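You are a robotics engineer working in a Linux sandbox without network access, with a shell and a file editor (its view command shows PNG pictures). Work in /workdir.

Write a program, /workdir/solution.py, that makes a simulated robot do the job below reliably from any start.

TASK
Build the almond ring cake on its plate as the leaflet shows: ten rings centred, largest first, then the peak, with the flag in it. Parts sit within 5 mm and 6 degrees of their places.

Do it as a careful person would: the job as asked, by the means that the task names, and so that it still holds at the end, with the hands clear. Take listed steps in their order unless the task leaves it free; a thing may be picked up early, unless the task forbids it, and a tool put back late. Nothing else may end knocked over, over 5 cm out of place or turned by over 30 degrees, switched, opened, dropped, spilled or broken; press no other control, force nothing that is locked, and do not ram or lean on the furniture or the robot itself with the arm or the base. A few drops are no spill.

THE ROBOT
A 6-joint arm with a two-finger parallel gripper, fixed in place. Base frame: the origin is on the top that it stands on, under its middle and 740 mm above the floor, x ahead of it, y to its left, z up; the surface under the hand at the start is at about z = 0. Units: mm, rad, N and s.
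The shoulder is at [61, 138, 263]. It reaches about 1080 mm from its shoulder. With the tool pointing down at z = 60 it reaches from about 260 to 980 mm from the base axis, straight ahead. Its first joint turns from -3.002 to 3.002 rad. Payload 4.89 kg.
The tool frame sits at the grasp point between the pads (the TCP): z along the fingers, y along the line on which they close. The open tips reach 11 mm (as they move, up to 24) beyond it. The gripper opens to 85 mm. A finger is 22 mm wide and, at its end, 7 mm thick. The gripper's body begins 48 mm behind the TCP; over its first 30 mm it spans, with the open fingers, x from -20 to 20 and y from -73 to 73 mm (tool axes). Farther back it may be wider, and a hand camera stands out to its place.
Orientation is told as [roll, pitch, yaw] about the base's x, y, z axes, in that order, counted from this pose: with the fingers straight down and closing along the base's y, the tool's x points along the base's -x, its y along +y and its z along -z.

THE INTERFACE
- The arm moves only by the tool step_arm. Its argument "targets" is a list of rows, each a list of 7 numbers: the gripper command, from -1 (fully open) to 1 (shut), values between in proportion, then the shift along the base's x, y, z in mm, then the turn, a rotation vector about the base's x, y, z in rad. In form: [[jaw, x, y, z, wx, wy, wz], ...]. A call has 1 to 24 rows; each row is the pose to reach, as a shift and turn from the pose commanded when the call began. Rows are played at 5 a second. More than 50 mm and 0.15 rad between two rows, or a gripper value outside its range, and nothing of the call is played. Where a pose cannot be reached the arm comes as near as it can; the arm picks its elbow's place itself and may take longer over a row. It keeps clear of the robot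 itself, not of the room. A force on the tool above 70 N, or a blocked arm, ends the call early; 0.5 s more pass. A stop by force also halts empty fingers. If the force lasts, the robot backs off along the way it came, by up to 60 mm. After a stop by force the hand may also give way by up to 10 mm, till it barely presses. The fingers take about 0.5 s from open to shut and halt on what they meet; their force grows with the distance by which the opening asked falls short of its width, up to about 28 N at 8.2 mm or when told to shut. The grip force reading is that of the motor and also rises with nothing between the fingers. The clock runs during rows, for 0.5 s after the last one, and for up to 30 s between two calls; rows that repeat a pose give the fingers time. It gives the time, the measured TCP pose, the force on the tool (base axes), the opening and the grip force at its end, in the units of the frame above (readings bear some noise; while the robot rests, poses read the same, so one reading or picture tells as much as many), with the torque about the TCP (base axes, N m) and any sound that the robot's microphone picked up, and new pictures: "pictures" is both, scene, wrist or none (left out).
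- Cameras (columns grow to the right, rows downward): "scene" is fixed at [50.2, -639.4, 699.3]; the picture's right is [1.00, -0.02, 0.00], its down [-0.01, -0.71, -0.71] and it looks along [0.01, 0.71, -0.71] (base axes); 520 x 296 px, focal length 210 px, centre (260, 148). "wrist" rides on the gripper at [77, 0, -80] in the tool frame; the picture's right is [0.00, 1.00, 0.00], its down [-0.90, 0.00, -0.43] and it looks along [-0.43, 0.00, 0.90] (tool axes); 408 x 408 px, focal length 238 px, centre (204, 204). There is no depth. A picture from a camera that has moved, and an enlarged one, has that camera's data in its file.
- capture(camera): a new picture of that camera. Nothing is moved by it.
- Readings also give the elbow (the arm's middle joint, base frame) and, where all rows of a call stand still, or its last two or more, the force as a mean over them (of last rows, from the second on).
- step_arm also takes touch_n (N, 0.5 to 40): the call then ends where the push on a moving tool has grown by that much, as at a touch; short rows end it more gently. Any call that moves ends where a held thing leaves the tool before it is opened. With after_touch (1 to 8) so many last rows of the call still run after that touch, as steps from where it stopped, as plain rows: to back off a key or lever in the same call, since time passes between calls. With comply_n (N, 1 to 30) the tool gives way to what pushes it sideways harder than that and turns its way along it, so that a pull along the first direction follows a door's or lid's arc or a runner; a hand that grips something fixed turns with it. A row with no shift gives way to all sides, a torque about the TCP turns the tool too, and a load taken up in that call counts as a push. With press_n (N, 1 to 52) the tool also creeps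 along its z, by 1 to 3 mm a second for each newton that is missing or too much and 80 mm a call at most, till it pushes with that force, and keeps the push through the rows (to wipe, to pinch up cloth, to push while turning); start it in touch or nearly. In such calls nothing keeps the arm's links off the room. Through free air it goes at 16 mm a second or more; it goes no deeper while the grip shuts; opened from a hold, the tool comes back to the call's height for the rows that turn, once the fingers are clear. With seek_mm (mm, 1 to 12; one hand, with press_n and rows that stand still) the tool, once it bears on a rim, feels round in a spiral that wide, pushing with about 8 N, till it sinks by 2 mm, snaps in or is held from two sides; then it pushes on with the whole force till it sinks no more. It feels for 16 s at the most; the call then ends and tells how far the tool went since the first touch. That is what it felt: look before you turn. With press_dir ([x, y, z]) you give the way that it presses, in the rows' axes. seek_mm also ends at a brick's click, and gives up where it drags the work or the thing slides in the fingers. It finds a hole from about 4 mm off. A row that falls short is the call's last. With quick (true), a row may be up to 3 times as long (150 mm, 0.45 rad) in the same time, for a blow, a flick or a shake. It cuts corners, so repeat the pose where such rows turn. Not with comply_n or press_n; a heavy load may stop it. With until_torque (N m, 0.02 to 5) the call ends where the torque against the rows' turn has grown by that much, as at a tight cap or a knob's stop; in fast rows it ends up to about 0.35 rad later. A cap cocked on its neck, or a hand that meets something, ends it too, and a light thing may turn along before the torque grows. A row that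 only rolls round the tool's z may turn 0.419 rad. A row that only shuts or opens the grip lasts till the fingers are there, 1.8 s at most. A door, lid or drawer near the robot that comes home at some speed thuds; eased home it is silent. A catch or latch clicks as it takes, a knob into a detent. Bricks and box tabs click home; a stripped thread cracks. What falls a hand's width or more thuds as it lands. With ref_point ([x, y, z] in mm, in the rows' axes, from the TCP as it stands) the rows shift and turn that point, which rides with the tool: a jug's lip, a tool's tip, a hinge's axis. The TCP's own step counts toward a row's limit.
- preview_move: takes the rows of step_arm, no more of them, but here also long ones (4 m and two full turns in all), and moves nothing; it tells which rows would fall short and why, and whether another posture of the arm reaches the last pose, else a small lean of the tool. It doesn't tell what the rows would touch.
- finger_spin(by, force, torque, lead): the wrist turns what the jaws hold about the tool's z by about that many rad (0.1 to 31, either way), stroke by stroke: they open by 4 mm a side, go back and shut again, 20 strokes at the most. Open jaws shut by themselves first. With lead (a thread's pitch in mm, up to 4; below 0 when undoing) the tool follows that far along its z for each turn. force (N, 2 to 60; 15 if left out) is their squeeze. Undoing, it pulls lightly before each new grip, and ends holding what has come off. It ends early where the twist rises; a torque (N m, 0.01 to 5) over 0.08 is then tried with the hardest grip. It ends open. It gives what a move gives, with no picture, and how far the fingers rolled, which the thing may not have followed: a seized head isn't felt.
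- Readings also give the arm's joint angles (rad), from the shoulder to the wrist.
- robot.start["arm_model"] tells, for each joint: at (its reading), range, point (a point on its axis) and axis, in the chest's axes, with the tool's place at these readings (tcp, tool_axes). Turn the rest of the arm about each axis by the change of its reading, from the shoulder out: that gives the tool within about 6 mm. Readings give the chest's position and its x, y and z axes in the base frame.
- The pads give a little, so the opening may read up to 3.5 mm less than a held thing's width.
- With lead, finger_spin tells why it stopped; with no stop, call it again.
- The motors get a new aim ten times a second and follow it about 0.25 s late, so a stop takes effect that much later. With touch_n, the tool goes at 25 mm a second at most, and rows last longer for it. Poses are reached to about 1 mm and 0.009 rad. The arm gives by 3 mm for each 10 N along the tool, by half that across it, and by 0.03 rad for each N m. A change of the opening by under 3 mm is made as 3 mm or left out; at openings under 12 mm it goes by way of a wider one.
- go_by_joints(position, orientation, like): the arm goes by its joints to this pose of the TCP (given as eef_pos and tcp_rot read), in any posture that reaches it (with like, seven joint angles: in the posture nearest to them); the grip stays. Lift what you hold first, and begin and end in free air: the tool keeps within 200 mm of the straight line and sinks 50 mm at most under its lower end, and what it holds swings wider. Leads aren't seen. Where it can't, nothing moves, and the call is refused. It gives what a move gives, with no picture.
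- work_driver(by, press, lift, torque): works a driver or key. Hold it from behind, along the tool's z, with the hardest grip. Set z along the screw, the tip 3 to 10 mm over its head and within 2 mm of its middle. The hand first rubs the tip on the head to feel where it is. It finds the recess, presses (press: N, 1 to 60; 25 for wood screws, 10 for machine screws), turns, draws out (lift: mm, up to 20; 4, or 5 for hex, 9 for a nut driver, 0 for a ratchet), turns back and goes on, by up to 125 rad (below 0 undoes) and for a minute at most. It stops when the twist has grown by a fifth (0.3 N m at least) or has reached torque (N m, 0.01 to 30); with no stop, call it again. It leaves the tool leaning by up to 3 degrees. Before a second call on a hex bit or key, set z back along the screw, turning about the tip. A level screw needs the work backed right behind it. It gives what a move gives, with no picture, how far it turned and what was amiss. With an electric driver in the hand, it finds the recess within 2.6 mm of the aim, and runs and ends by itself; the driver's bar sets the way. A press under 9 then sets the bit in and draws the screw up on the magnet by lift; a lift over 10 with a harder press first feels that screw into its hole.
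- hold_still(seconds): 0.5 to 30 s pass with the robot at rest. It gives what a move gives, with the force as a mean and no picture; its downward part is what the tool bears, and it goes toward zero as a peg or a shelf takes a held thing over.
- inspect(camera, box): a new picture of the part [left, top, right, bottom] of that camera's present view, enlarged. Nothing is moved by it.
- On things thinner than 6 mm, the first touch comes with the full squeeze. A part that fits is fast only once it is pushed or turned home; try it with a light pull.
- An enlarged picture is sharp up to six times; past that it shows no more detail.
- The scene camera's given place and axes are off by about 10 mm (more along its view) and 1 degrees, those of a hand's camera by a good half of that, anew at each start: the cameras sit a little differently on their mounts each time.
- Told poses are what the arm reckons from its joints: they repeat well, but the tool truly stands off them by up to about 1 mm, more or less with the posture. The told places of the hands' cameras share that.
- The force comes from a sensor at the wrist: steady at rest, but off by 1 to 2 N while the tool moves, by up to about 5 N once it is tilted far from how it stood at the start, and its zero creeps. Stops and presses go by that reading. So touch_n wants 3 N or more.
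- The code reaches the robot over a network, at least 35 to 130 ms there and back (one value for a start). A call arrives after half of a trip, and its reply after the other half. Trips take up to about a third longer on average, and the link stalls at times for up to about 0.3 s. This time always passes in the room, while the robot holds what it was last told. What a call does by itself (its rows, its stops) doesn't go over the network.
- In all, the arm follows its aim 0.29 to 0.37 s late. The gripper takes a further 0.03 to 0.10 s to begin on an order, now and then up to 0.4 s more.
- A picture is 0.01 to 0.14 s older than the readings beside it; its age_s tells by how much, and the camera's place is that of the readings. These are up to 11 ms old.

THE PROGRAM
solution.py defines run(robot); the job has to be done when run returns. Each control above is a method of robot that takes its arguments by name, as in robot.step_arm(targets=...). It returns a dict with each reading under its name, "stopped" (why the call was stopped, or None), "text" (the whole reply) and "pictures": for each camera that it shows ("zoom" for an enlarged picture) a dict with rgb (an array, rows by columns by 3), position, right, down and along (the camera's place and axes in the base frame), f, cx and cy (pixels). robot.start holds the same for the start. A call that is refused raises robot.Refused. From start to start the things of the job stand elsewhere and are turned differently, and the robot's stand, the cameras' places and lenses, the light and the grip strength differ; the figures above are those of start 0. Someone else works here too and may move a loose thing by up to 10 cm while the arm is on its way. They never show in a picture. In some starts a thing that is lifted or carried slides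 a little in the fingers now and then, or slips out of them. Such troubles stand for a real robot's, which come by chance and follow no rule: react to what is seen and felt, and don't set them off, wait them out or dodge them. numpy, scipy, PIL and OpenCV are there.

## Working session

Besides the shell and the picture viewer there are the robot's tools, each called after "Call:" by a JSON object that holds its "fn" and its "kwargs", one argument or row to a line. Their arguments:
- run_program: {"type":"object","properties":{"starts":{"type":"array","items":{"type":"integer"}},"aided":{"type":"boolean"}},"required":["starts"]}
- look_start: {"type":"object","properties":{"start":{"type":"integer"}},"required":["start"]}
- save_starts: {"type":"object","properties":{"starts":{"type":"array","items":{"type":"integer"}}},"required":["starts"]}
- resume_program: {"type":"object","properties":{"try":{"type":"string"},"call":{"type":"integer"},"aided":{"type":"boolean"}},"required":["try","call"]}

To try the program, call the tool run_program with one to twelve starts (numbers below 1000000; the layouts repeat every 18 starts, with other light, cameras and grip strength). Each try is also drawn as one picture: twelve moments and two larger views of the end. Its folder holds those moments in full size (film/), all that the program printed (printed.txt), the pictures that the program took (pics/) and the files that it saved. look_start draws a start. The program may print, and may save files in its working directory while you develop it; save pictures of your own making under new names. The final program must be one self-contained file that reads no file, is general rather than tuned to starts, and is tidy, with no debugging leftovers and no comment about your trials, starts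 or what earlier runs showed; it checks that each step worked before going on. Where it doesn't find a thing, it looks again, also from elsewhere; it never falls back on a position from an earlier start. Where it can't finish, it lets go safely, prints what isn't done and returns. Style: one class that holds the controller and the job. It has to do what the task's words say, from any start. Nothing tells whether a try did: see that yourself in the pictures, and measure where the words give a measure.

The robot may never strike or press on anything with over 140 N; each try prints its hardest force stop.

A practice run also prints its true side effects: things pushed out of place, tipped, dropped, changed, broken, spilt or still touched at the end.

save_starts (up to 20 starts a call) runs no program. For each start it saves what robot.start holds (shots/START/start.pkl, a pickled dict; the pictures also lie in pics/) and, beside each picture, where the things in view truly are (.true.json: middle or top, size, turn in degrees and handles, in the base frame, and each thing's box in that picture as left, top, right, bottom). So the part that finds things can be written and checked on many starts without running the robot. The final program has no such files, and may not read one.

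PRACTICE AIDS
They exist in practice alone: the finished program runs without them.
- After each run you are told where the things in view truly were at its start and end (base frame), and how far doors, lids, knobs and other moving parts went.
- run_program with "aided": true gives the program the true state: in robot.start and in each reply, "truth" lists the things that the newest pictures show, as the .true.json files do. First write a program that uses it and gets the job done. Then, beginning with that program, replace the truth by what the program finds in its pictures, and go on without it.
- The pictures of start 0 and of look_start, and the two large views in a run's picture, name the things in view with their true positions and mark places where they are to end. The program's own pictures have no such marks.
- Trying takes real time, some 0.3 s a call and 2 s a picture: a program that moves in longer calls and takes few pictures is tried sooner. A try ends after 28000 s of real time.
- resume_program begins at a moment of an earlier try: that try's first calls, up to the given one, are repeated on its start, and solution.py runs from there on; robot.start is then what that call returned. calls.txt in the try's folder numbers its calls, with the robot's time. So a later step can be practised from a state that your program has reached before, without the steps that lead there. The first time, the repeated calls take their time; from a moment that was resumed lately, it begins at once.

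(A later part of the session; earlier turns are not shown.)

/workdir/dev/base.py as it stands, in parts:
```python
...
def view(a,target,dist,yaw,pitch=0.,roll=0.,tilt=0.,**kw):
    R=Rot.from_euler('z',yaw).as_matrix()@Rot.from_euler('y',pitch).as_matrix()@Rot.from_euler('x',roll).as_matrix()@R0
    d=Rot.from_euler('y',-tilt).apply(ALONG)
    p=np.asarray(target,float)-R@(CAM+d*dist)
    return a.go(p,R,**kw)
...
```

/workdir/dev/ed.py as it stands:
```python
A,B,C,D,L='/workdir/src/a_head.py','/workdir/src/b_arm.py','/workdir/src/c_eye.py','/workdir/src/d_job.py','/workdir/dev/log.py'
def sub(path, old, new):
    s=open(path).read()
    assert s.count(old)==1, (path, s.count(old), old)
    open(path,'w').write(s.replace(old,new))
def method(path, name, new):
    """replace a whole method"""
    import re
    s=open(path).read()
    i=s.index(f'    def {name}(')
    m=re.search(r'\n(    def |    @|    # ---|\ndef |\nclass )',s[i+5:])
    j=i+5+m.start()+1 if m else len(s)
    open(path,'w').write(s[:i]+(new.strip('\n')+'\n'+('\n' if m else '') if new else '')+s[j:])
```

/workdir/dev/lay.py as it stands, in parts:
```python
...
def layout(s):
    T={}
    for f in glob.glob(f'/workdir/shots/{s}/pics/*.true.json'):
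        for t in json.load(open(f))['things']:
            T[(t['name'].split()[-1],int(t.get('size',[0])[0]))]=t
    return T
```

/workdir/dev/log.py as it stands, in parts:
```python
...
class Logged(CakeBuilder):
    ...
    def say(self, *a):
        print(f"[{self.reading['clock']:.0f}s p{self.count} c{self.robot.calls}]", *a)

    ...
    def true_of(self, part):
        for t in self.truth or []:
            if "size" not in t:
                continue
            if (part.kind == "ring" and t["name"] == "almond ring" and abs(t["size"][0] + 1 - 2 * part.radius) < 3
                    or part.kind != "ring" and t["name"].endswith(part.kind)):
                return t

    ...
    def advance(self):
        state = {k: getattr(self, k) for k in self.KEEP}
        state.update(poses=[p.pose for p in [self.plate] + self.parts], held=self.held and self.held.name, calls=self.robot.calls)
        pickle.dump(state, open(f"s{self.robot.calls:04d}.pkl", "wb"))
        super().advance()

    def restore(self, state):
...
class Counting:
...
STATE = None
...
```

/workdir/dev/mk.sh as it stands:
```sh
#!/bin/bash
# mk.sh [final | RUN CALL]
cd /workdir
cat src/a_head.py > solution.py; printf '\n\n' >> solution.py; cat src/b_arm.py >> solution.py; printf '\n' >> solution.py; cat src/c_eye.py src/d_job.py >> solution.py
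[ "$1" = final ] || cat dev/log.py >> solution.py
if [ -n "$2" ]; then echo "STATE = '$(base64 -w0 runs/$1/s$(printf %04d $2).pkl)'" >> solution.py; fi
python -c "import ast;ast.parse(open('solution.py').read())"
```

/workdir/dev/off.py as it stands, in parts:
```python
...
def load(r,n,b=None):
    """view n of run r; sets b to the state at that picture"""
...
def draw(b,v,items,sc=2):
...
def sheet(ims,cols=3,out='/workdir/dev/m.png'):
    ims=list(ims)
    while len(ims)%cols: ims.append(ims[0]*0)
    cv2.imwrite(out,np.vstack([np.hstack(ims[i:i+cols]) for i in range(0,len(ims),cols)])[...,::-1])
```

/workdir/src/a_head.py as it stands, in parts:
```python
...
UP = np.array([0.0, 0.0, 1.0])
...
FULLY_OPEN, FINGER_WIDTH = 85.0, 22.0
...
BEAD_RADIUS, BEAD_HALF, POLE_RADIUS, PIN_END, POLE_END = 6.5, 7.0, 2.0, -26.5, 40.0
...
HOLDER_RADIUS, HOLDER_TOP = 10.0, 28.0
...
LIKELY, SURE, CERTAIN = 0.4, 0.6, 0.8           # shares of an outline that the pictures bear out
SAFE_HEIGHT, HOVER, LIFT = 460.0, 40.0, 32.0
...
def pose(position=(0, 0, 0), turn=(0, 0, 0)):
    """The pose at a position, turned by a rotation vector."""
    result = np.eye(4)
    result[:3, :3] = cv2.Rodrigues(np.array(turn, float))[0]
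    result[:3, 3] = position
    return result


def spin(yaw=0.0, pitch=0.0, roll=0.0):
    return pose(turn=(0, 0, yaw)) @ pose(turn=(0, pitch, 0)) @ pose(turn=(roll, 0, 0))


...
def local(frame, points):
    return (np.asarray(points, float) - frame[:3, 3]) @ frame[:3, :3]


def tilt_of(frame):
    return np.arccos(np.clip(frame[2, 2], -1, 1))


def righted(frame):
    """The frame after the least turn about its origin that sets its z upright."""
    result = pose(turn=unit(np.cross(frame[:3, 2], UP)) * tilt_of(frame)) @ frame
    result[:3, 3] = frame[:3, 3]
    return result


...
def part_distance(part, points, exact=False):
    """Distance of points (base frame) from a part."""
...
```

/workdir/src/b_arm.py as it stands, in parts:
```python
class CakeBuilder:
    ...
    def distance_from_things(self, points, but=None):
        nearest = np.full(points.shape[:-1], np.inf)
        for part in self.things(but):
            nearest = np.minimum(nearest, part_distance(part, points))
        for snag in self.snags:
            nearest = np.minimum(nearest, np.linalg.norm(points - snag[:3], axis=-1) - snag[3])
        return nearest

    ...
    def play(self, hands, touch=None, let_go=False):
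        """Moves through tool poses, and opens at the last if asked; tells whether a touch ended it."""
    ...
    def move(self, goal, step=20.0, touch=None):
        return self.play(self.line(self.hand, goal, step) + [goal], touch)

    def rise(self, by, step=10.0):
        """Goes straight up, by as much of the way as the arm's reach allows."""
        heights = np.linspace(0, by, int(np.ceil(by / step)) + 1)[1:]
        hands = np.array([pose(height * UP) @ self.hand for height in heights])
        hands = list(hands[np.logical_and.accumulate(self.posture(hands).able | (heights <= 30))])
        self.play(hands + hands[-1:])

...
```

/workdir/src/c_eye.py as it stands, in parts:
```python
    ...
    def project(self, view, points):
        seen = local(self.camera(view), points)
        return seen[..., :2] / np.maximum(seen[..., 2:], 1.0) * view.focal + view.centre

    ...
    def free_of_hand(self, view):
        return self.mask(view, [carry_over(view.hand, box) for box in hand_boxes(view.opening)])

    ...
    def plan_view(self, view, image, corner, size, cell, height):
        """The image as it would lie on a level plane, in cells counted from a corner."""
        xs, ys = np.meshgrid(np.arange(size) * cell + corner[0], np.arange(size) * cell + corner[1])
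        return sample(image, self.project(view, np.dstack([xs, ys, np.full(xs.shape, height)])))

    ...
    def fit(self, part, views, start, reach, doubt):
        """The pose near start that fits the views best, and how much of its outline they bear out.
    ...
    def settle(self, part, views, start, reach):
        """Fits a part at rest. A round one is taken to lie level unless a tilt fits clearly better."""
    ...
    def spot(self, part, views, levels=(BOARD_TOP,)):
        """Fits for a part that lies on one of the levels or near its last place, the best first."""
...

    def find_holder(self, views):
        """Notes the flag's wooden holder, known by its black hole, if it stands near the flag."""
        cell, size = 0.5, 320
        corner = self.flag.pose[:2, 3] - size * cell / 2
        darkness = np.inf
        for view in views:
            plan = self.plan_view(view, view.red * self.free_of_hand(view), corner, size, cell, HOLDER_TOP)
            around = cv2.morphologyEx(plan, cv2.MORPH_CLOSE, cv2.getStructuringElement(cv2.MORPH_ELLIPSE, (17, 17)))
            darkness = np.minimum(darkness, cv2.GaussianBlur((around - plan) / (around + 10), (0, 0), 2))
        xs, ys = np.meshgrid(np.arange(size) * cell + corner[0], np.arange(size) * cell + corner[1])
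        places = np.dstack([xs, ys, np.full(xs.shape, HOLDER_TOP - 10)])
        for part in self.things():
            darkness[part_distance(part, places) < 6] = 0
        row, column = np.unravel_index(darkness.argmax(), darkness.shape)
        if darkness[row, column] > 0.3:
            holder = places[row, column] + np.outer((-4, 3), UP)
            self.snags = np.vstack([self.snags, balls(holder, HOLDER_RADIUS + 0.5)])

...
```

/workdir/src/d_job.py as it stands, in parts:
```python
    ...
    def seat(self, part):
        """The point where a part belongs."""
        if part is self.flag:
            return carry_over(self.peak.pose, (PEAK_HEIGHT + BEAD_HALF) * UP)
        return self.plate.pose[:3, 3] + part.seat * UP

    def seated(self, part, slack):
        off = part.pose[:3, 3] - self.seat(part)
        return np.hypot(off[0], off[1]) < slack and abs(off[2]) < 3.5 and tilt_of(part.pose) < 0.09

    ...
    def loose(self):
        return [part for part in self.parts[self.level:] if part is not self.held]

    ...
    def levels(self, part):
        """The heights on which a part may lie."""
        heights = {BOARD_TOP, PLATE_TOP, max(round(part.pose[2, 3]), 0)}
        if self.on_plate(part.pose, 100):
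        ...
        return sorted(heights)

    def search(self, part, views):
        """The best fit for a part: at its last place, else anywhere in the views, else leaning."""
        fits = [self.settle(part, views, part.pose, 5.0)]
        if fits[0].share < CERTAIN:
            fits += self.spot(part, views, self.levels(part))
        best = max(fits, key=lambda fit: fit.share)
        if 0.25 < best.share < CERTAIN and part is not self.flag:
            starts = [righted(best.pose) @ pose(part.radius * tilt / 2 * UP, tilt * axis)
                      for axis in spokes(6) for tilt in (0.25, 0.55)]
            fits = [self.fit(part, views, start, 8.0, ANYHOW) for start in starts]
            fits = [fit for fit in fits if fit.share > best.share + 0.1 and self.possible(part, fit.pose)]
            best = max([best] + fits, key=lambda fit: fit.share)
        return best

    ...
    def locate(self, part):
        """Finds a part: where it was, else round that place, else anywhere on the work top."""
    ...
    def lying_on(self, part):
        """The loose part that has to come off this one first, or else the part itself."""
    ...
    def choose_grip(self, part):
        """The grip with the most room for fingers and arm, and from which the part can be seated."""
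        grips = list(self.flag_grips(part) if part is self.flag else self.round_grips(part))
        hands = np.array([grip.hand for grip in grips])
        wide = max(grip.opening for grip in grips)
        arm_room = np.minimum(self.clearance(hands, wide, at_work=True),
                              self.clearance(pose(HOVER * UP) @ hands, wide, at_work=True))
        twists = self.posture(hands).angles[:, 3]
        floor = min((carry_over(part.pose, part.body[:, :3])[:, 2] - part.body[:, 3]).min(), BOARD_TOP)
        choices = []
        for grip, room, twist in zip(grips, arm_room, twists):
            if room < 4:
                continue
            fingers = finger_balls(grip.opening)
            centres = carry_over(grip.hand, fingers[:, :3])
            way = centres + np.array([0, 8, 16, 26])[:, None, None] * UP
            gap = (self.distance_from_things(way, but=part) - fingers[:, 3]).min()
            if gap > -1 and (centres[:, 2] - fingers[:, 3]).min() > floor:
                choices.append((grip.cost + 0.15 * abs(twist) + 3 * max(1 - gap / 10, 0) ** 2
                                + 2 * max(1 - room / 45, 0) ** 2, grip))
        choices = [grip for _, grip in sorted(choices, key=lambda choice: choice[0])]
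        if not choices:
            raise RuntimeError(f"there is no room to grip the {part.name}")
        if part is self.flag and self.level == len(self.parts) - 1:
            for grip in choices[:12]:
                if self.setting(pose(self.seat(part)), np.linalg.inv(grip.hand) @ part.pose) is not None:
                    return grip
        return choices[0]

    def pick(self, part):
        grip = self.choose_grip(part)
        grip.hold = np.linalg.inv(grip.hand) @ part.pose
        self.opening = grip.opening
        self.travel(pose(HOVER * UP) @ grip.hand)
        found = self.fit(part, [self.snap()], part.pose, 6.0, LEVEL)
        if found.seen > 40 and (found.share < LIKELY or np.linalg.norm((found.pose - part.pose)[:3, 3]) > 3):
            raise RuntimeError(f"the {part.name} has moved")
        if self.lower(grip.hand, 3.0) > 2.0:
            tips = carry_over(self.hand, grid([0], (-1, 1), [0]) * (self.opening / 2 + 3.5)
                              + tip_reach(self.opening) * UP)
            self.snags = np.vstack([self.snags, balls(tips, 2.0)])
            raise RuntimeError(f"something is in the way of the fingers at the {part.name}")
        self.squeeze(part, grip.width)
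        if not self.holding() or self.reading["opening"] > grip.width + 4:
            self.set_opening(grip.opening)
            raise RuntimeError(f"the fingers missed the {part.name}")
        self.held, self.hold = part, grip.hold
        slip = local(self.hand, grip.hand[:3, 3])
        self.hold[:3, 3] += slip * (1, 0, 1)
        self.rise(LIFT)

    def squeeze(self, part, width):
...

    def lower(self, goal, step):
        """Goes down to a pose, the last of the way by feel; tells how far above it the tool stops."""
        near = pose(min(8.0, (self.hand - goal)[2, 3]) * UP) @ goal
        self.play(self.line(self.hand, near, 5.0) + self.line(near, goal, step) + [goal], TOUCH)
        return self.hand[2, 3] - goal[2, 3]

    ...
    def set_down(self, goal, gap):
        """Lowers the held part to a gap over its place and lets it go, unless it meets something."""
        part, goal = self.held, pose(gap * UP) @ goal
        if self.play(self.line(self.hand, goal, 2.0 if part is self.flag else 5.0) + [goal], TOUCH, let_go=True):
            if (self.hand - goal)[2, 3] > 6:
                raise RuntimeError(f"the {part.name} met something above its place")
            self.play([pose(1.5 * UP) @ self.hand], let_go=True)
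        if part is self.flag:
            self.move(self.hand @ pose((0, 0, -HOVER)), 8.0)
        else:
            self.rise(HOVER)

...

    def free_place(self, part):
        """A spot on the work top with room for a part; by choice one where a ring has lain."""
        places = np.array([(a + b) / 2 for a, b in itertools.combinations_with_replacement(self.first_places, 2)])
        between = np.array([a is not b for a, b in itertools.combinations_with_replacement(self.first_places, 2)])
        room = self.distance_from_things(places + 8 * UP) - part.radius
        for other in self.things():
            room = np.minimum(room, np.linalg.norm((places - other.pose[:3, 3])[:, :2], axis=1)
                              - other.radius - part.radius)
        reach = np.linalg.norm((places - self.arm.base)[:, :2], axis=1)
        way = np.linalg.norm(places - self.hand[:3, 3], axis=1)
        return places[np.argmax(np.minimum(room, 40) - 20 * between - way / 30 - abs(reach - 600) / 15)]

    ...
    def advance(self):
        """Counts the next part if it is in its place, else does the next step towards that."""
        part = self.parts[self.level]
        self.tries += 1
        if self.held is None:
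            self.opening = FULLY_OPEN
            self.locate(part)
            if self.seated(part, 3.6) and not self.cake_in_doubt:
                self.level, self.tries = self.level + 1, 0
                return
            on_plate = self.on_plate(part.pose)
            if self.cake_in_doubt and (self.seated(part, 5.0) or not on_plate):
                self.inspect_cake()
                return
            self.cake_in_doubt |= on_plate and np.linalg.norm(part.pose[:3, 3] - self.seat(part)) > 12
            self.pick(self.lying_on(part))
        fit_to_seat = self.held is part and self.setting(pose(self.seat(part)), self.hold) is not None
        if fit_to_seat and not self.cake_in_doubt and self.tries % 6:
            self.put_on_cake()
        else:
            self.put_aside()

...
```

```bash
cd /workdir; cat > /tmp/e2.py <<'E'
exec(open('/workdir/dev/ed.py').read())
sub(D,'''        fits = [self.settle(part, views, part.pose, 5.0)]
        if fits[0].share < CERTAIN:
            fits += self.spot(part, views, self.levels(part))
''','''        fits = [self.settle(part, views, part.pose, 5.0)]
        if fits[0].share < CERTAIN and part is self.flag and self.peak not in self.loose():
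            fits += [self.settle(part, views, pose(self.seat(part)) @ spin(yaw) @ HALF_LEANING, 4.0)
                     for yaw in np.radians(range(0, 360, 10))]
        if max(fit.share for fit in fits) < CERTAIN:
            fits += self.spot(part, views, self.levels(part))
''')
sub(D,"pose(self.seat(part)) @ spin(yaw) @ HALF_LEANING, 4.0)","pose(self.seat(part)) @ spin(yaw) @ pose(turn=(0, 0.06, 0)), 4.0)")
sub(D,'''        self.hold[:3, 3] += slip * (1, 0, 1)
        self.rise(LIFT)
''','''        self.hold[:3, 3] += slip * (1, 0, 1)
''')
sub(D,'''            self.pick(self.lying_on(part))
''','''            self.pick(self.lying_on(part))
            if self.held is self.flag and self.seated(self.flag, 5.0, 0.2):
                self.straighten_flag()
                return
            self.rise(LIFT)
''')
sub(D,"def seated(self, part, slack):","def seated(self, part, slack, lean=0.08):")
sub(D,"tilt_of(part.pose) < 0.09","tilt_of(part.pose) < lean")
sub(D,'''            self.play([pose(1.5 * UP) @ self.hand], let_go=True)
''','''            self.play([pose(1.5 * UP) @ self.hand], let_go=True)
        part.pose = pose(-gap * UP) @ part.pose
''')
sub(D,'''    def free_place(self, part):''','''    def straighten_flag(self, back=0.8, gap=0.6, lean=0.0):
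        """Sets the flag, held in its hole, upright against the side of the hole that it leans from."""
        now = self.hand @ self.hold
        target = righted(now) @ spin(0, lean)
        target[:2, 3] = self.seat(self.flag)[:2] - back * target[:2, 0]
        self.move(pose((gap + 1) * UP) @ target @ np.linalg.inv(self.hold), 1.0)
        self.set_down(target @ np.linalg.inv(self.hold), gap)

    def free_place(self, part):''')
E
python /tmp/e2.py; dev/mk.sh 023_start0 317; cat >> solution.py <<'E'

def experiment(self):
    self.flag.pose[2,3]-=6
    self.put_leaflet_back=lambda:None
    def truth(tag):
        self.truth=self.robot.capture(camera="scene")["truth"]
        f,p=self.true_of(self.flag),self.true_of(self.peak)
        print('>>>',tag,'flag',f['centre'],f['yaw'],'TILT',f['tilt'],'peak',p['centre'],p['tilt'])
        return f['tilt']
    for back,gap,lean in [(0.8,0.6,0),(-1.5,2,0.1),(0.8,0.6,0),(0,1.5,0),(0.8,3,0),(-1,0.6,0),(1.5,0.6,0),(0.8,0.6,0.04),(0.8,0.6,-0.04),(0.8,5,0)]:
        self.opening=FULLY_OPEN
        self.locate(self.flag)
        self.say('   in flag frame: off',local(righted(self.flag.pose),self.seat(self.flag))*-1)
        self.pick(self.flag)
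        self.straighten_flag(back,gap,lean)
        truth((back,gap,lean))
    self.locate(self.flag)
Logged.build=experiment
E
```

```text
(no output)
```

Call:
{"fn": "resume_program", "kwargs": {
  "try": "023_start0",
  "call": 317,
  "aided": true
}}

```text
start 0: the program crashed; ended at 586 s after 0 calls; force stops 0; side effects: none; picture: runs/025_start0/film.png
truly, at the start (base frame, mm): footed cake plate middle [650.0, -73.0, 15.0], turned 145.0 degrees; almond ring middle [408.0, -377.0, 16.0], turned -41.0 degrees; almond ring middle [942.0, 152.0, 16.0], turned 44.0 degrees; almond ring middle [240.0, -252.0, 16.0], turned 47.0 degrees; almond ring middle [555.0, -284.0, 16.0], turned -117.0 degrees; almond ring middle [822.0, 17.0, 16.0], turned 44.0 degrees; almond ring middle [811.0, 315.0, 16.0], turned 44.0 degrees; almond ring middle [774.0, 172.0, 16.0], turned 44.0 degrees; almond ring middle [398.0, -192.0, 16.0], turned -77.0 degrees; almond ring middle [329.0, -86.0, 16.0], turned -51.0 degrees; almond ring middle [725.0, 81.0, 16.0], turned 44.0 degrees; almond peak middle [841.0, 221.0, 21.0], turned -151.0 degrees; cake flag middle [677.0, 128.0, 12.0], turned -127.0 degrees; ring cake leaflet middle [414.0, 235.0, 133.0], turned 37.0 degrees; right cooling board middle [816.0, 164.0, 14.0], turned 44.0 degrees
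truly, at the end (base frame, mm): footed cake plate middle [650.0, -73.0, 15.0], turned 145.0 degrees; almond ring middle [650.0, -74.0, 38.0], turned -22.0 degrees; almond ring middle [649.0, -73.0, 54.0], turned -27.0 degrees; almond ring middle [650.0, -73.0, 70.0], turned 107.0 degrees; almond ring middle [649.0, -72.0, 86.0], turned -89.0 degrees; almond ring middle [650.0, -72.0, 102.0], turned 33.0 degrees; almond ring middle [650.0, -73.0, 118.0], turned 13.0 degrees; almond ring middle [649.0, -73.0, 134.0], turned 26.0 degrees; almond ring middle [649.0, -73.0, 150.0], turned -55.0 degrees; almond ring middle [649.0, -73.0, 166.0], turned -30.0 degrees; almond ring middle [650.0, -74.0, 182.0], turned 35.0 degrees; almond peak middle [649.0, -74.0, 203.0], turned -172.0 degrees; cake flag middle [632.0, -76.0, 228.0], turned -175.0 degrees; left cooling board middle [414.0, -237.0, 4.0], turned 45.0 degrees; right cooling board middle [816.0, 164.0, 14.0], turned 44.0 degrees
Traceback (most recent call last):
  File "solution.py", line 1604, in run
    b = Logged(Counting(robot))
  File "solution.py", line 329, in __init__
    self.hand_in_camera = np.linalg.inv(camera_pose(robot.start["pictures"]["wrist"])) @ self.hand
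                                                    ~~~~~~~~~~~~~~~~~~~~~~~^^^^^^^^^
KeyError: 'wrist'
```

```bash
cd /workdir; cut -c1-190 runs/025_start0/printed.txt | grep -v "squeeze\|  lower"
```

```text
Traceback (most recent call last):
  File "solution.py", line 1604, in run
    b = Logged(Counting(robot))
  File "solution.py", line 329, in __init__
    self.hand_in_camera = np.linalg.inv(camera_pose(robot.start["pictures"]["wrist"])) @ self.hand
                                                    ~~~~~~~~~~~~~~~~~~~~~~~^^^^^^^^^
KeyError: 'wrist'
```

```bash
cd /workdir; cat > /tmp/e3.py <<'E'
exec(open('/workdir/dev/ed.py').read())
sub(L,'''    b = Logged(Counting(robot))
    if STATE:
        import base64
        b.restore(pickle.loads(base64.b64decode(STATE)))
''','''    counting = Counting(robot)
    if STATE:
        import base64
        state = pickle.loads(base64.b64decode(STATE))
        counting.start = {**state["start"], **robot.start, "pictures": robot.capture(camera="wrist")["pictures"]}
    b = Logged(counting)
    if STATE:
        b.restore(state)
''')
E
python /tmp/e3.py; cat > dev/state.py <<'E'
import sys,pickle,base64,os
run,call=sys.argv[1],int(sys.argv[2])
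st=pickle.load(open(f'/workdir/runs/{run}/s{call:04d}.pkl','rb'))
if 'start' not in st:
    s=int(run.split('start')[-1]); s0=pickle.load(open(f'/workdir/shots/{s if os.path.exists(f"/workdir/shots/{s}") else s%18}/start.pkl','rb'))
    st['start']={k:s0[k] for k in ('arm_model','chest position')}
print(f"STATE = '{base64.b64encode(pickle.dumps(st)).decode()}'")
E
sed -i 's|^if \[ -n "\$2" \].*|if [ -n "$2" ]; then python dev/state.py $1 $2 >> solution.py; fi|' dev/mk.sh
python - <<'E'
exec(open('/workdir/dev/ed.py').read())
sub(L,"held=self.held and self.held.name, calls=self.robot.calls)","held=self.held and self.held.name, calls=self.robot.calls,\n                     start={k: self.robot.start[k] for k in ('arm_model', 'chest position')})")
E
sed -n '/^def experiment/,$p' solution.py > dev/x1.py; dev/mk.sh 023_start0 317; cat dev/x1.py >> solution.py
```

```text
(no output)
```

Call:
{"fn": "resume_program", "kwargs": {
  "try": "023_start0",
  "call": 317,
  "aided": true
}}

```text
start 0: the program ran to its end; ended at 853 s after 149 calls; force stops 0; side effects: none; picture: runs/026_start0/film.png
truly, at the start (base frame, mm): footed cake plate middle [650.0, -73.0, 15.0], turned 145.0 degrees; almond ring middle [408.0, -377.0, 16.0], turned -41.0 degrees; almond ring middle [942.0, 152.0, 16.0], turned 44.0 degrees; almond ring middle [240.0, -252.0, 16.0], turned 47.0 degrees; almond ring middle [555.0, -284.0, 16.0], turned -117.0 degrees; almond ring middle [822.0, 17.0, 16.0], turned 44.0 degrees; almond ring middle [811.0, 315.0, 16.0], turned 44.0 degrees; almond ring middle [774.0, 172.0, 16.0], turned 44.0 degrees; almond ring middle [398.0, -192.0, 16.0], turned -77.0 degrees; almond ring middle [329.0, -86.0, 16.0], turned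 -51.0 degrees; almond ring middle [725.0, 81.0, 16.0], turned 44.0 degrees; almond peak middle [841.0, 221.0, 21.0], turned -151.0 degrees; cake flag middle [677.0, 128.0, 12.0], turned -127.0 degrees; ring cake leaflet middle [414.0, 235.0, 133.0], turned 37.0 degrees; right cooling board middle [816.0, 164.0, 14.0], turned 44.0 degrees
truly, at the end (base frame, mm): footed cake plate middle [650.0, -73.0, 15.0], turned 145.0 degrees; almond ring middle [650.0, -74.0, 38.0], turned -22.0 degrees; almond ring middle [649.0, -73.0, 54.0], turned -27.0 degrees; almond ring middle [650.0, -73.0, 70.0], turned 107.0 degrees; almond ring middle [649.0, -72.0, 86.0], turned -89.0 degrees; almond ring middle [650.0, -72.0, 102.0], turned 33.0 degrees; almond ring middle [650.0, -73.0, 118.0], turned 13.0 degrees; almond ring middle [649.0, -73.0, 134.0], turned 26.0 degrees; almond ring middle [649.0, -73.0, 150.0], turned -55.0 degrees; almond ring middle [649.0, -73.0, 166.0], turned -30.0 degrees; almond ring middle [650.0, -74.0, 182.0], turned 35.0 degrees; almond peak middle [650.0, -73.0, 203.0], turned -169.0 degrees; cake flag middle [636.0, -78.0, 228.0], turned -162.0 degrees
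6 [634.5 -74.3 228.1] t3.6 err[-0.5  0.7  0.1] T3 seat-off [-0.   1.3  0.2]
[724s p135 c393]    in flag frame: off [-0.1 -1.3  0.2]
[724s p135 c393]   grip flag cost 0.0 angles [-20.1   0.   -0.   27.4] room 20
[732s p136 c396]   lower left -0.0 F [0.2, 0.0, 1.2] 
[733s p136 c397]   squeeze w13.0 asked 7.0 12.8 16.5 calls 1
>>> (-1, 0.6, 0) flag [633.0, -78.0, 228.0] -167.0 TILT 6 peak [649.0, -74.0, 203.0] 0
[748s p139 c407] look flag n1 share 0.98/165 [631.6 -78.1 227.9] t5.8 err[-1.4 -0.1 -0.1] T6 seat-off [-3.  -0.9  0.6]
[748s p139 c407]    in flag frame: off [3.1 0.2 0.6]
[748s p139 c407]   grip flag cost 0.0 angles [-20.4   0.   -0.   33.5] room 20
[756s p140 c410]   lower left 0.3 F [-0.1, 0.3, 0.2] 
[758s p140 c411]   squeeze w13.0 asked 7.0 12.8 16.3 calls 1
>>> (1.5, 0.6, 0) flag [638.0, -76.0, 229.0] -166.0 TILT 0 peak [652.0, -73.0, 203.0] 0
[774s p143 c421] look flag n1 share 0.98/165 [637.  -75.9 228.7] t0.4 err[-1.   0.1 -0.3] T0 seat-off [ 1.8  1.3 -0.1]
[774s p143 c421]    in flag frame: off [-2.  -0.8 -0.1]
[774s p143 c421]   grip flag cost 0.0 angles [-20.    0.   -0.   33.8] room 20
[782s p144 c424]   lower left 0.2 F [-0.9, 0.5, 1.4] 
[783s p144 c425]   squeeze w13.0 asked 7.0 12.8 17.1 calls 1
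>>> (0.8, 0.6, 0.04) flag [636.0, -78.0, 228.0] -163.0 TILT 5 peak [651.0, -73.0, 203.0] 0
[798s p147 c435] look flag n1 share 0.96/165 [635.  -77.7 228.1] t5.3 err[-1.   0.3  0.1] T5 seat-off [0.1 0.5 0.7]
[798s p147 c435]    in flag frame: off [-0.2 -0.5  0.7]
[798s p147 c435]   grip flag cost 0.0 angles [-20.1   0.   -0.   37.4] room 20
[806s p148 c438]   lower left 0.3 F [0.2, 0.2, 0.8] 
[808s p148 c439]   squeeze w13.0 asked 7.0 12.8 16.4 calls 1
>>> (0.8, 0.6, -0.04) flag [634.0, -80.0, 228.0] -159.0 TILT 7 peak [650.0, -73.0, 203.0] 0
[824s p151 c449] look flag n37 share 0.91/163 [632.8 -79.4 227.7] t6.9 err[-1.2  0.6 -0.3] T7 seat-off [-2.4 -0.1  0.7]
[824s p151 c449]    in flag frame: off [ 2.2 -0.7  0.7]
[824s p151 c449]   grip flag cost 0.0 angles [-20.3   0.   -0.   41.2] room 20
[833s p152 c452]   lower left -0.5 F [0.3, 0.3, 1.2] 
[834s p152 c453]   squeeze w13.0 asked 7.0 12.8 15.9 calls 1
>>> (0.8, 5, 0) flag [636.0, -78.0, 228.0] -162.0 TILT 4 peak [650.0, -73.0, 203.0] 0
[851s p155 c463] look flag n1 share 0.98/165 [634.4 -77.7 228.1] t3.9 err[-1.6  0.3  0.1] T4 seat-off [-0.7  0.8  0.3]
Not done: flag.
[853s p155 c464] END level 11 cpu 7
TRUE off/z/tilt 1/0/0 1/0/0 0/0/0 1/0/0 1/0/0 0/0/0 1/0/0 1/0/0 1/0/0 1/0/0 0/0/0 1/-1/4
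```

```bash
cd /workdir; cut -c1-190 runs/026_start0/printed.txt | grep -v "squeeze\|  lower"
```

```text
[597s p115 c323] look flag n37 share 0.98/166 [631.2 -75.5 227.6] t6.8 err[-0.8  0.5 -0.4] T7 seat-off [-3.  -0.2  0.6]
[597s p115 c323]    in flag frame: off [ 3.  -0.1  0.6]
[597s p115 c323]   grip flag cost 0.0 angles [-20.3   0.   -0.   25.9] room 20
>>> (0.8, 0.6, 0) flag [633.0, -76.0, 228.0] -173.0 TILT 7 peak [650.0, -74.0, 203.0] 0
[624s p119 c337] look flag n1 share 0.99/164 [632.4 -76.1 227.5] t6.7 err[-0.6 -0.1 -0.5] T7 seat-off [-1.9 -0.4  0.4]
[624s p119 c337]    in flag frame: off [1.9 0.2 0.4]
[624s p119 c337]   grip flag cost 0.0 angles [-20.3   0.   -0.   27.2] room 20
>>> (-1.5, 2, 0.1) flag [633.0, -76.0, 228.0] -173.0 TILT 7 peak [650.0, -74.0, 203.0] 0
[649s p123 c351] look flag n1 share 0.98/166 [632.  -75.8 227.5] t6.6 err[-1.   0.2 -0.5] T7 seat-off [-2.2 -0.2  0.4]
[649s p123 c351]    in flag frame: off [ 2.2 -0.1  0.4]
[649s p123 c351]   grip flag cost 0.0 angles [-20.3   0.   -0.   27.1] room 20
>>> (0.8, 0.6, 0) flag [637.0, -75.0, 229.0] -173.0 TILT 0 peak [651.0, -73.0, 203.0] 0
[674s p127 c365] look flag n1 share 0.97/164 [636.  -75.1 228.9] t0.5 err[-1.  -0.1 -0.1] T0 seat-off [1.1 0.5 0.1]
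[674s p127 c365]    in flag frame: off [-1.2 -0.4  0.1]
[674s p127 c365]   grip flag cost 0.0 angles [-20.1   0.   -0.   27.3] room 19
>>> (0, 1.5, 0) flag [633.0, -75.0, 228.0] -172.0 TILT 7 peak [650.0, -73.0, 203.0] 0
[699s p131 c379] look flag n1 share 0.98/166 [631.8 -75.2 227.7] t6.3 err[-1.2 -0.2 -0.3] T7 seat-off [-2.5  0.5  0.5]
[699s p131 c379]    in flag frame: off [ 2.4 -0.8  0.5]
[699s p131 c379]   grip flag cost 0.0 angles [-20.2   0.   -0.   28.1] room 20
>>> (0.8, 3, 0) flag [635.0, -75.0, 228.0] -173.0 TILT 3 peak [651.0, -73.0, 203.0] 0
[724s p135 c393] look flag n1 share 0.98/166 [634.5 -74.3 228.1] t3.6 err[-0.5  0.7  0.1] T3 seat-off [-0.   1.3  0.2]
[724s p135 c393]    in flag frame: off [-0.1 -1.3  0.2]
[724s p135 c393]   grip flag cost 0.0 angles [-20.1   0.   -0.   27.4] room 20
>>> (-1, 0.6, 0) flag [633.0, -78.0, 228.0] -167.0 TILT 6 peak [649.0, -74.0, 203.0] 0
[748s p139 c407] look flag n1 share 0.98/165 [631.6 -78.1 227.9] t5.8 err[-1.4 -0.1 -0.1] T6 seat-off [-3.  -0.9  0.6]
[748s p139 c407]    in flag frame: off [3.1 0.2 0.6]
[748s p139 c407]   grip flag cost 0.0 angles [-20.4   0.   -0.   33.5] room 20
>>> (1.5, 0.6, 0) flag [638.0, -76.0, 229.0] -166.0 TILT 0 peak [652.0, -73.0, 203.0] 0
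[774s p143 c421] look flag n1 share 0.98/165 [637.  -75.9 228.7] t0.4 err[-1.   0.1 -0.3] T0 seat-off [ 1.8  1.3 -0.1]
[774s p143 c421]    in flag frame: off [-2.  -0.8 -0.1]
[774s p143 c421]   grip flag cost 0.0 angles [-20.    0.   -0.   33.8] room 20
>>> (0.8, 0.6, 0.04) flag [636.0, -78.0, 228.0] -163.0 TILT 5 peak [651.0, -73.0, 203.0] 0
[798s p147 c435] look flag n1 share 0.96/165 [635.  -77.7 228.1] t5.3 err[-1.   0.3  0.1] T5 seat-off [0.1 0.5 0.7]
[798s p147 c435]    in flag frame: off [-0.2 -0.5  0.7]
[798s p147 c435]   grip flag cost 0.0 angles [-20.1   0.   -0.   37.4] room 20
>>> (0.8, 0.6, -0.04) flag [634.0, -80.0, 228.0] -159.0 TILT 7 peak [650.0, -73.0, 203.0] 0
[824s p151 c449] look flag n37 share 0.91/163 [632.8 -79.4 227.7] t6.9 err[-1.2  0.6 -0.3] T7 seat-off [-2.4 -0.1  0.7]
[824s p151 c449]    in flag frame: off [ 2.2 -0.7  0.7]
[824s p151 c449]   grip flag cost 0.0 angles [-20.3   0.   -0.   41.2] room 20
>>> (0.8, 5, 0) flag [636.0, -78.0, 228.0] -162.0 TILT 4 peak [650.0, -73.0, 203.0] 0
[851s p155 c463] look flag n1 share 0.98/165 [634.4 -77.7 228.1] t3.9 err[-1.6  0.3  0.1] T4 seat-off [-0.7  0.8  0.3]
Not done: flag.
[853s p155 c464] END level 11 cpu 7
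TRUE off/z/tilt 1/0/0 1/0/0 0/0/0 1/0/0 1/0/0 0/0/0 1/0/0 1/0/0 1/0/0 1/0/0 0/0/0 1/-1/4
```

```bash
cd /workdir; cat > dev/t4.py <<'E'
exec(open('/workdir/dev/off.py').read())
b,v=load('023_start13',170)
print(b.snags,b.flag.pose)
ims=[]
for n in (168,169):
    _,v=load('023_start13',n); ims.append(draw(b,v,[(b.flag,b.flag.pose)]))
    for s in b.snags: cv2.circle(ims[-1],tuple((b.project(v,s[:3])*2).astype(int).tolist()),8,(255,0,0),1)
sheet(ims,2)
E
python dev/t4.py
```

```text
[[ 487.2 -272.6   14.    10.5]
 [ 487.2 -272.6   21.    10.5]
 [ 545.7 -205.2   14.    10.5]
 [ 545.7 -205.2   21.    10.5]] [[  -0.1   -0.    -1.   558.7]
 [  -1.    -0.2    0.1 -192.7]
 [  -0.2    1.     0.    14.1]
 [   0.     0.     0.     1. ]]
```

View /workdir/dev/m.png

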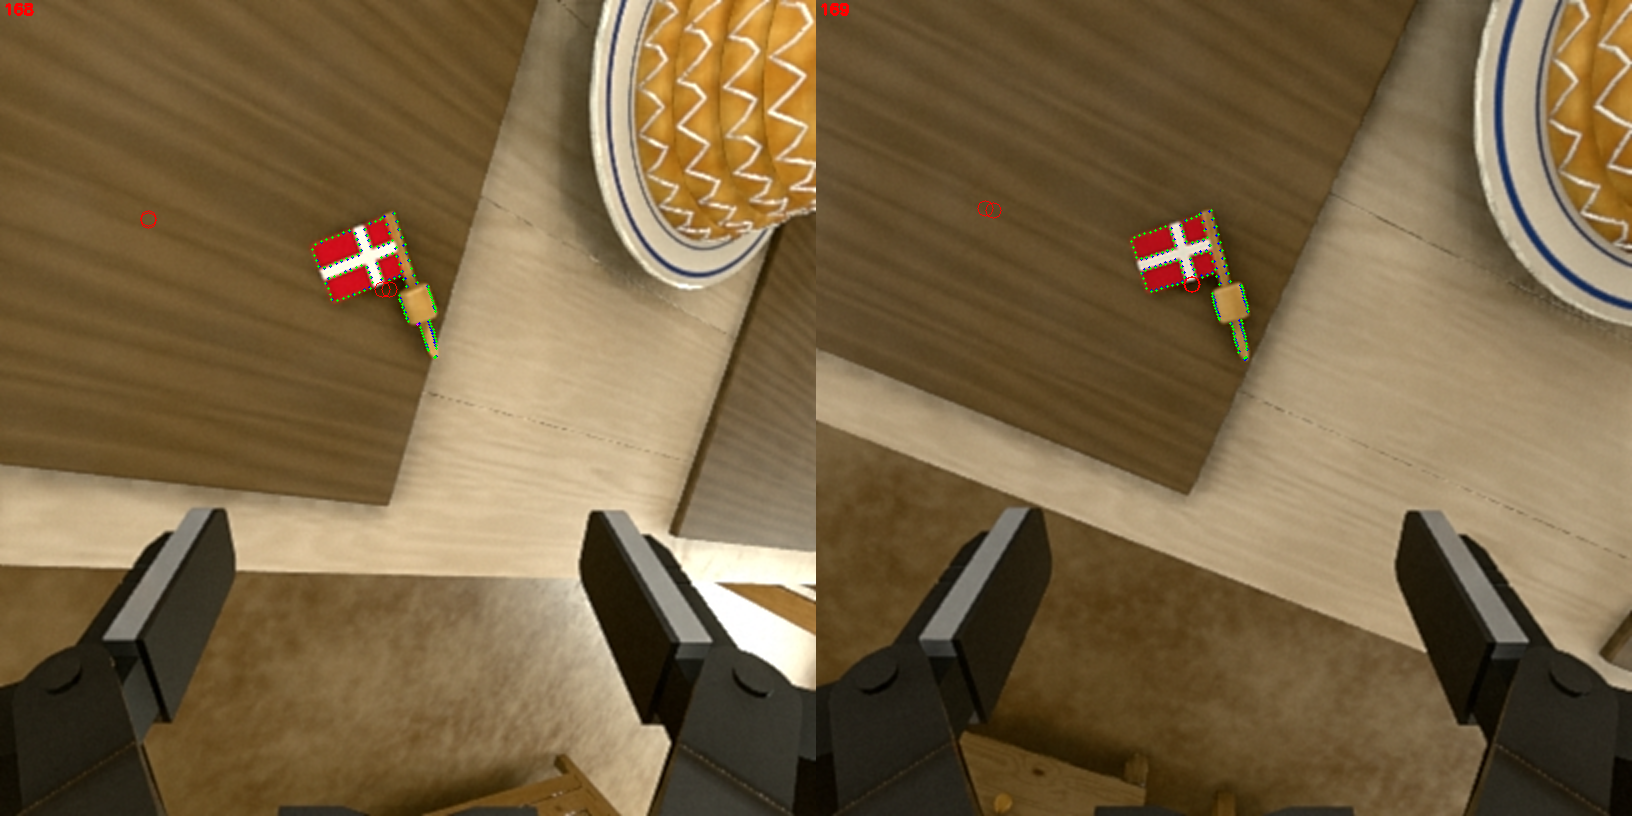

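```bash
cd /workdir; cat dev/lay.py; python - <<'E'
exec(open('/workdir/dev/off.py').read()); exec(open('/workdir/dev/lay.py').read())
for s in range(18):
    T=layout(s)
    f=[v for k,v in T.items() if k[0]=='flag'][0]; B=[v for k,v in T.items() if 'right' in v['name']]
    if not B: print(s,'no board'); continue
    B=B[0]; F=pose((*B['centre'][:2],0))@spin(np.radians(B['yaw']))
    print(s,B['size'],B['yaw'],'flag centre in board',local(F,f['centre']),f['yaw']-B['yaw'],f['tilt'],'peak',[local(F,v['centre']) for k,v in T.items() if k[0]=='peak'])
E
```

```text
import json,glob
def layout(s):
    T={}
    for f in glob.glob(f'/workdir/shots/{s}/pics/*.true.json'):
        for t in json.load(open(f))['things']:
            T[(t['name'].split()[-1],int(t.get('size',[0])[0]))]=t
    return T
0 [310.0, 340.0, 28.0] 44.0 flag centre in board [-125.    70.7   12. ] -171.0 90 peak [array([57.6, 23.6, 21. ])]
1 [310.0, 340.0, 28.0] 45.0 flag centre in board [-120.9   91.2   12. ] 71.0 90 peak [array([-14.8, 135.1,  21. ])]
2 no board
3 no board
4 [310.0, 340.0, 28.0] 45.0 flag centre in board [-106.1   69.3   12. ] 82.0 90 peak [array([-12. , 123.7,  21. ])]
5 no board
6 [310.0, 340.0, 28.0] 45.0 flag centre in board [-118.1   94.    12. ] -136.0 90 peak [array([-14.8, 135.1,  21. ])]
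7 no board
8 no board
9 no board
10 [310.0, 340.0, 28.0] 45.0 flag centre in board [-95.5 125.2  42. ] 0.0 0 peak [array([-25.5, 113.1,  21. ])]
11 no board
12 [310.0, 340.0, 28.0] 45.0 flag centre in board [-143.5   85.6   11. ] -214.0 97 peak [array([-14.8, 135.1,  21. ])]
13 no board
14 [310.0, 340.0, 28.0] 45.0 flag centre in board [-95.5 125.2  42. ] 0.0 0 peak [array([-14.8, 135.1,  21. ])]
15 [310.0, 340.0, 28.0] 45.0 flag centre in board [ -17.  -149.9   12. ] 78.0 90 peak [array([-14.8, 135.1,  21. ])]
16 no board
17 no board
```

```bash
cd /workdir; cat > /tmp/e4.py <<'E'
exec(open('/workdir/dev/ed.py').read())
sub(B,'''        for snag in self.snags:
            nearest = np.minimum(nearest, np.linalg.norm(points - snag[:3], axis=-1) - snag[3])
''','')
sub(D,'''            if gap > -1 and (centres[:, 2] - fingers[:, 3]).min() > floor:
''','''            if gap > -1 and (centres[:, 2] - fingers[:, 3]).min() > floor:
                for snag in self.snags:
                    gap = min(gap, (np.linalg.norm(way - snag[:3], axis=-1) - snag[3] - fingers[:, 3]).min())
''')
sub(D,"+ 3 * max(1 - gap / 10, 0) ** 2","+ 3 * max(1 - gap / 10, 0) ** 2 + 5 * (gap < -1)")
sub(C,'''            plan = self.plan_view(view, view.red * self.free_of_hand(view), corner, size, cell, HOLDER_TOP)
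            around = cv2.morphologyEx(plan, cv2.MORPH_CLOSE, cv2.getStructuringElement(cv2.MORPH_ELLIPSE, (17, 17)))
            darkness = np.minimum(darkness, cv2.GaussianBlur((around - plan) / (around + 10), (0, 0), 2))
''','''            plan, free = (self.plan_view(view, image, corner, size, cell, HOLDER_TOP)
                          for image in (view.red, self.free_of_hand(view)))
            around = cv2.morphologyEx(plan, cv2.MORPH_CLOSE, cv2.getStructuringElement(cv2.MORPH_ELLIPSE, (17, 17)))
            darkness = np.minimum(darkness, cv2.GaussianBlur(free * (around - plan) / (around + 10), (0, 0), 2))
''')
sub(C,"darkness[part_distance(part, places) < 6] = 0","darkness[part_distance(part, places) < HOLDER_RADIUS - 1] = 0")
method(D,'straighten_flag','''
    def straighten_flag(self):
        """Turns the flag, held in its hole, upright about the tip of its pin.

        The pin then lies against the side of the hole that keeps the cloth's weight from tipping it.
        """
        now = self.hand @ self.hold
        target = righted(now @ pose(PIN_END * UP)) @ pose((-0.7, 0, -PIN_END))
        target[2, 3] = now[2, 3]
        goal = target @ np.linalg.inv(self.hold)
        self.move(pose(1.6 * UP) @ goal, 1.0)
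        self.set_down(goal, 0.6)
''')
sub(D,"if self.seated(part, 3.6) and not self.cake_in_doubt:",'''lean = 0.045 if part is self.flag and self.tries < 7 else 0.08
            if self.seated(part, 3.6, lean) and not self.cake_in_doubt:''')
sub(L,'''    def lower(self, goal, step):''','''    def find_holder(self, views):
        n = len(self.snags)
        super().find_holder(views)
        self.say("  holder", self.snags[n:n + 1, :2] - self.flag.pose[:2, 3])

    def lower(self, goal, step):''')
E
python /tmp/e4.py; dev/mk.sh
```

```text
(no output)
```

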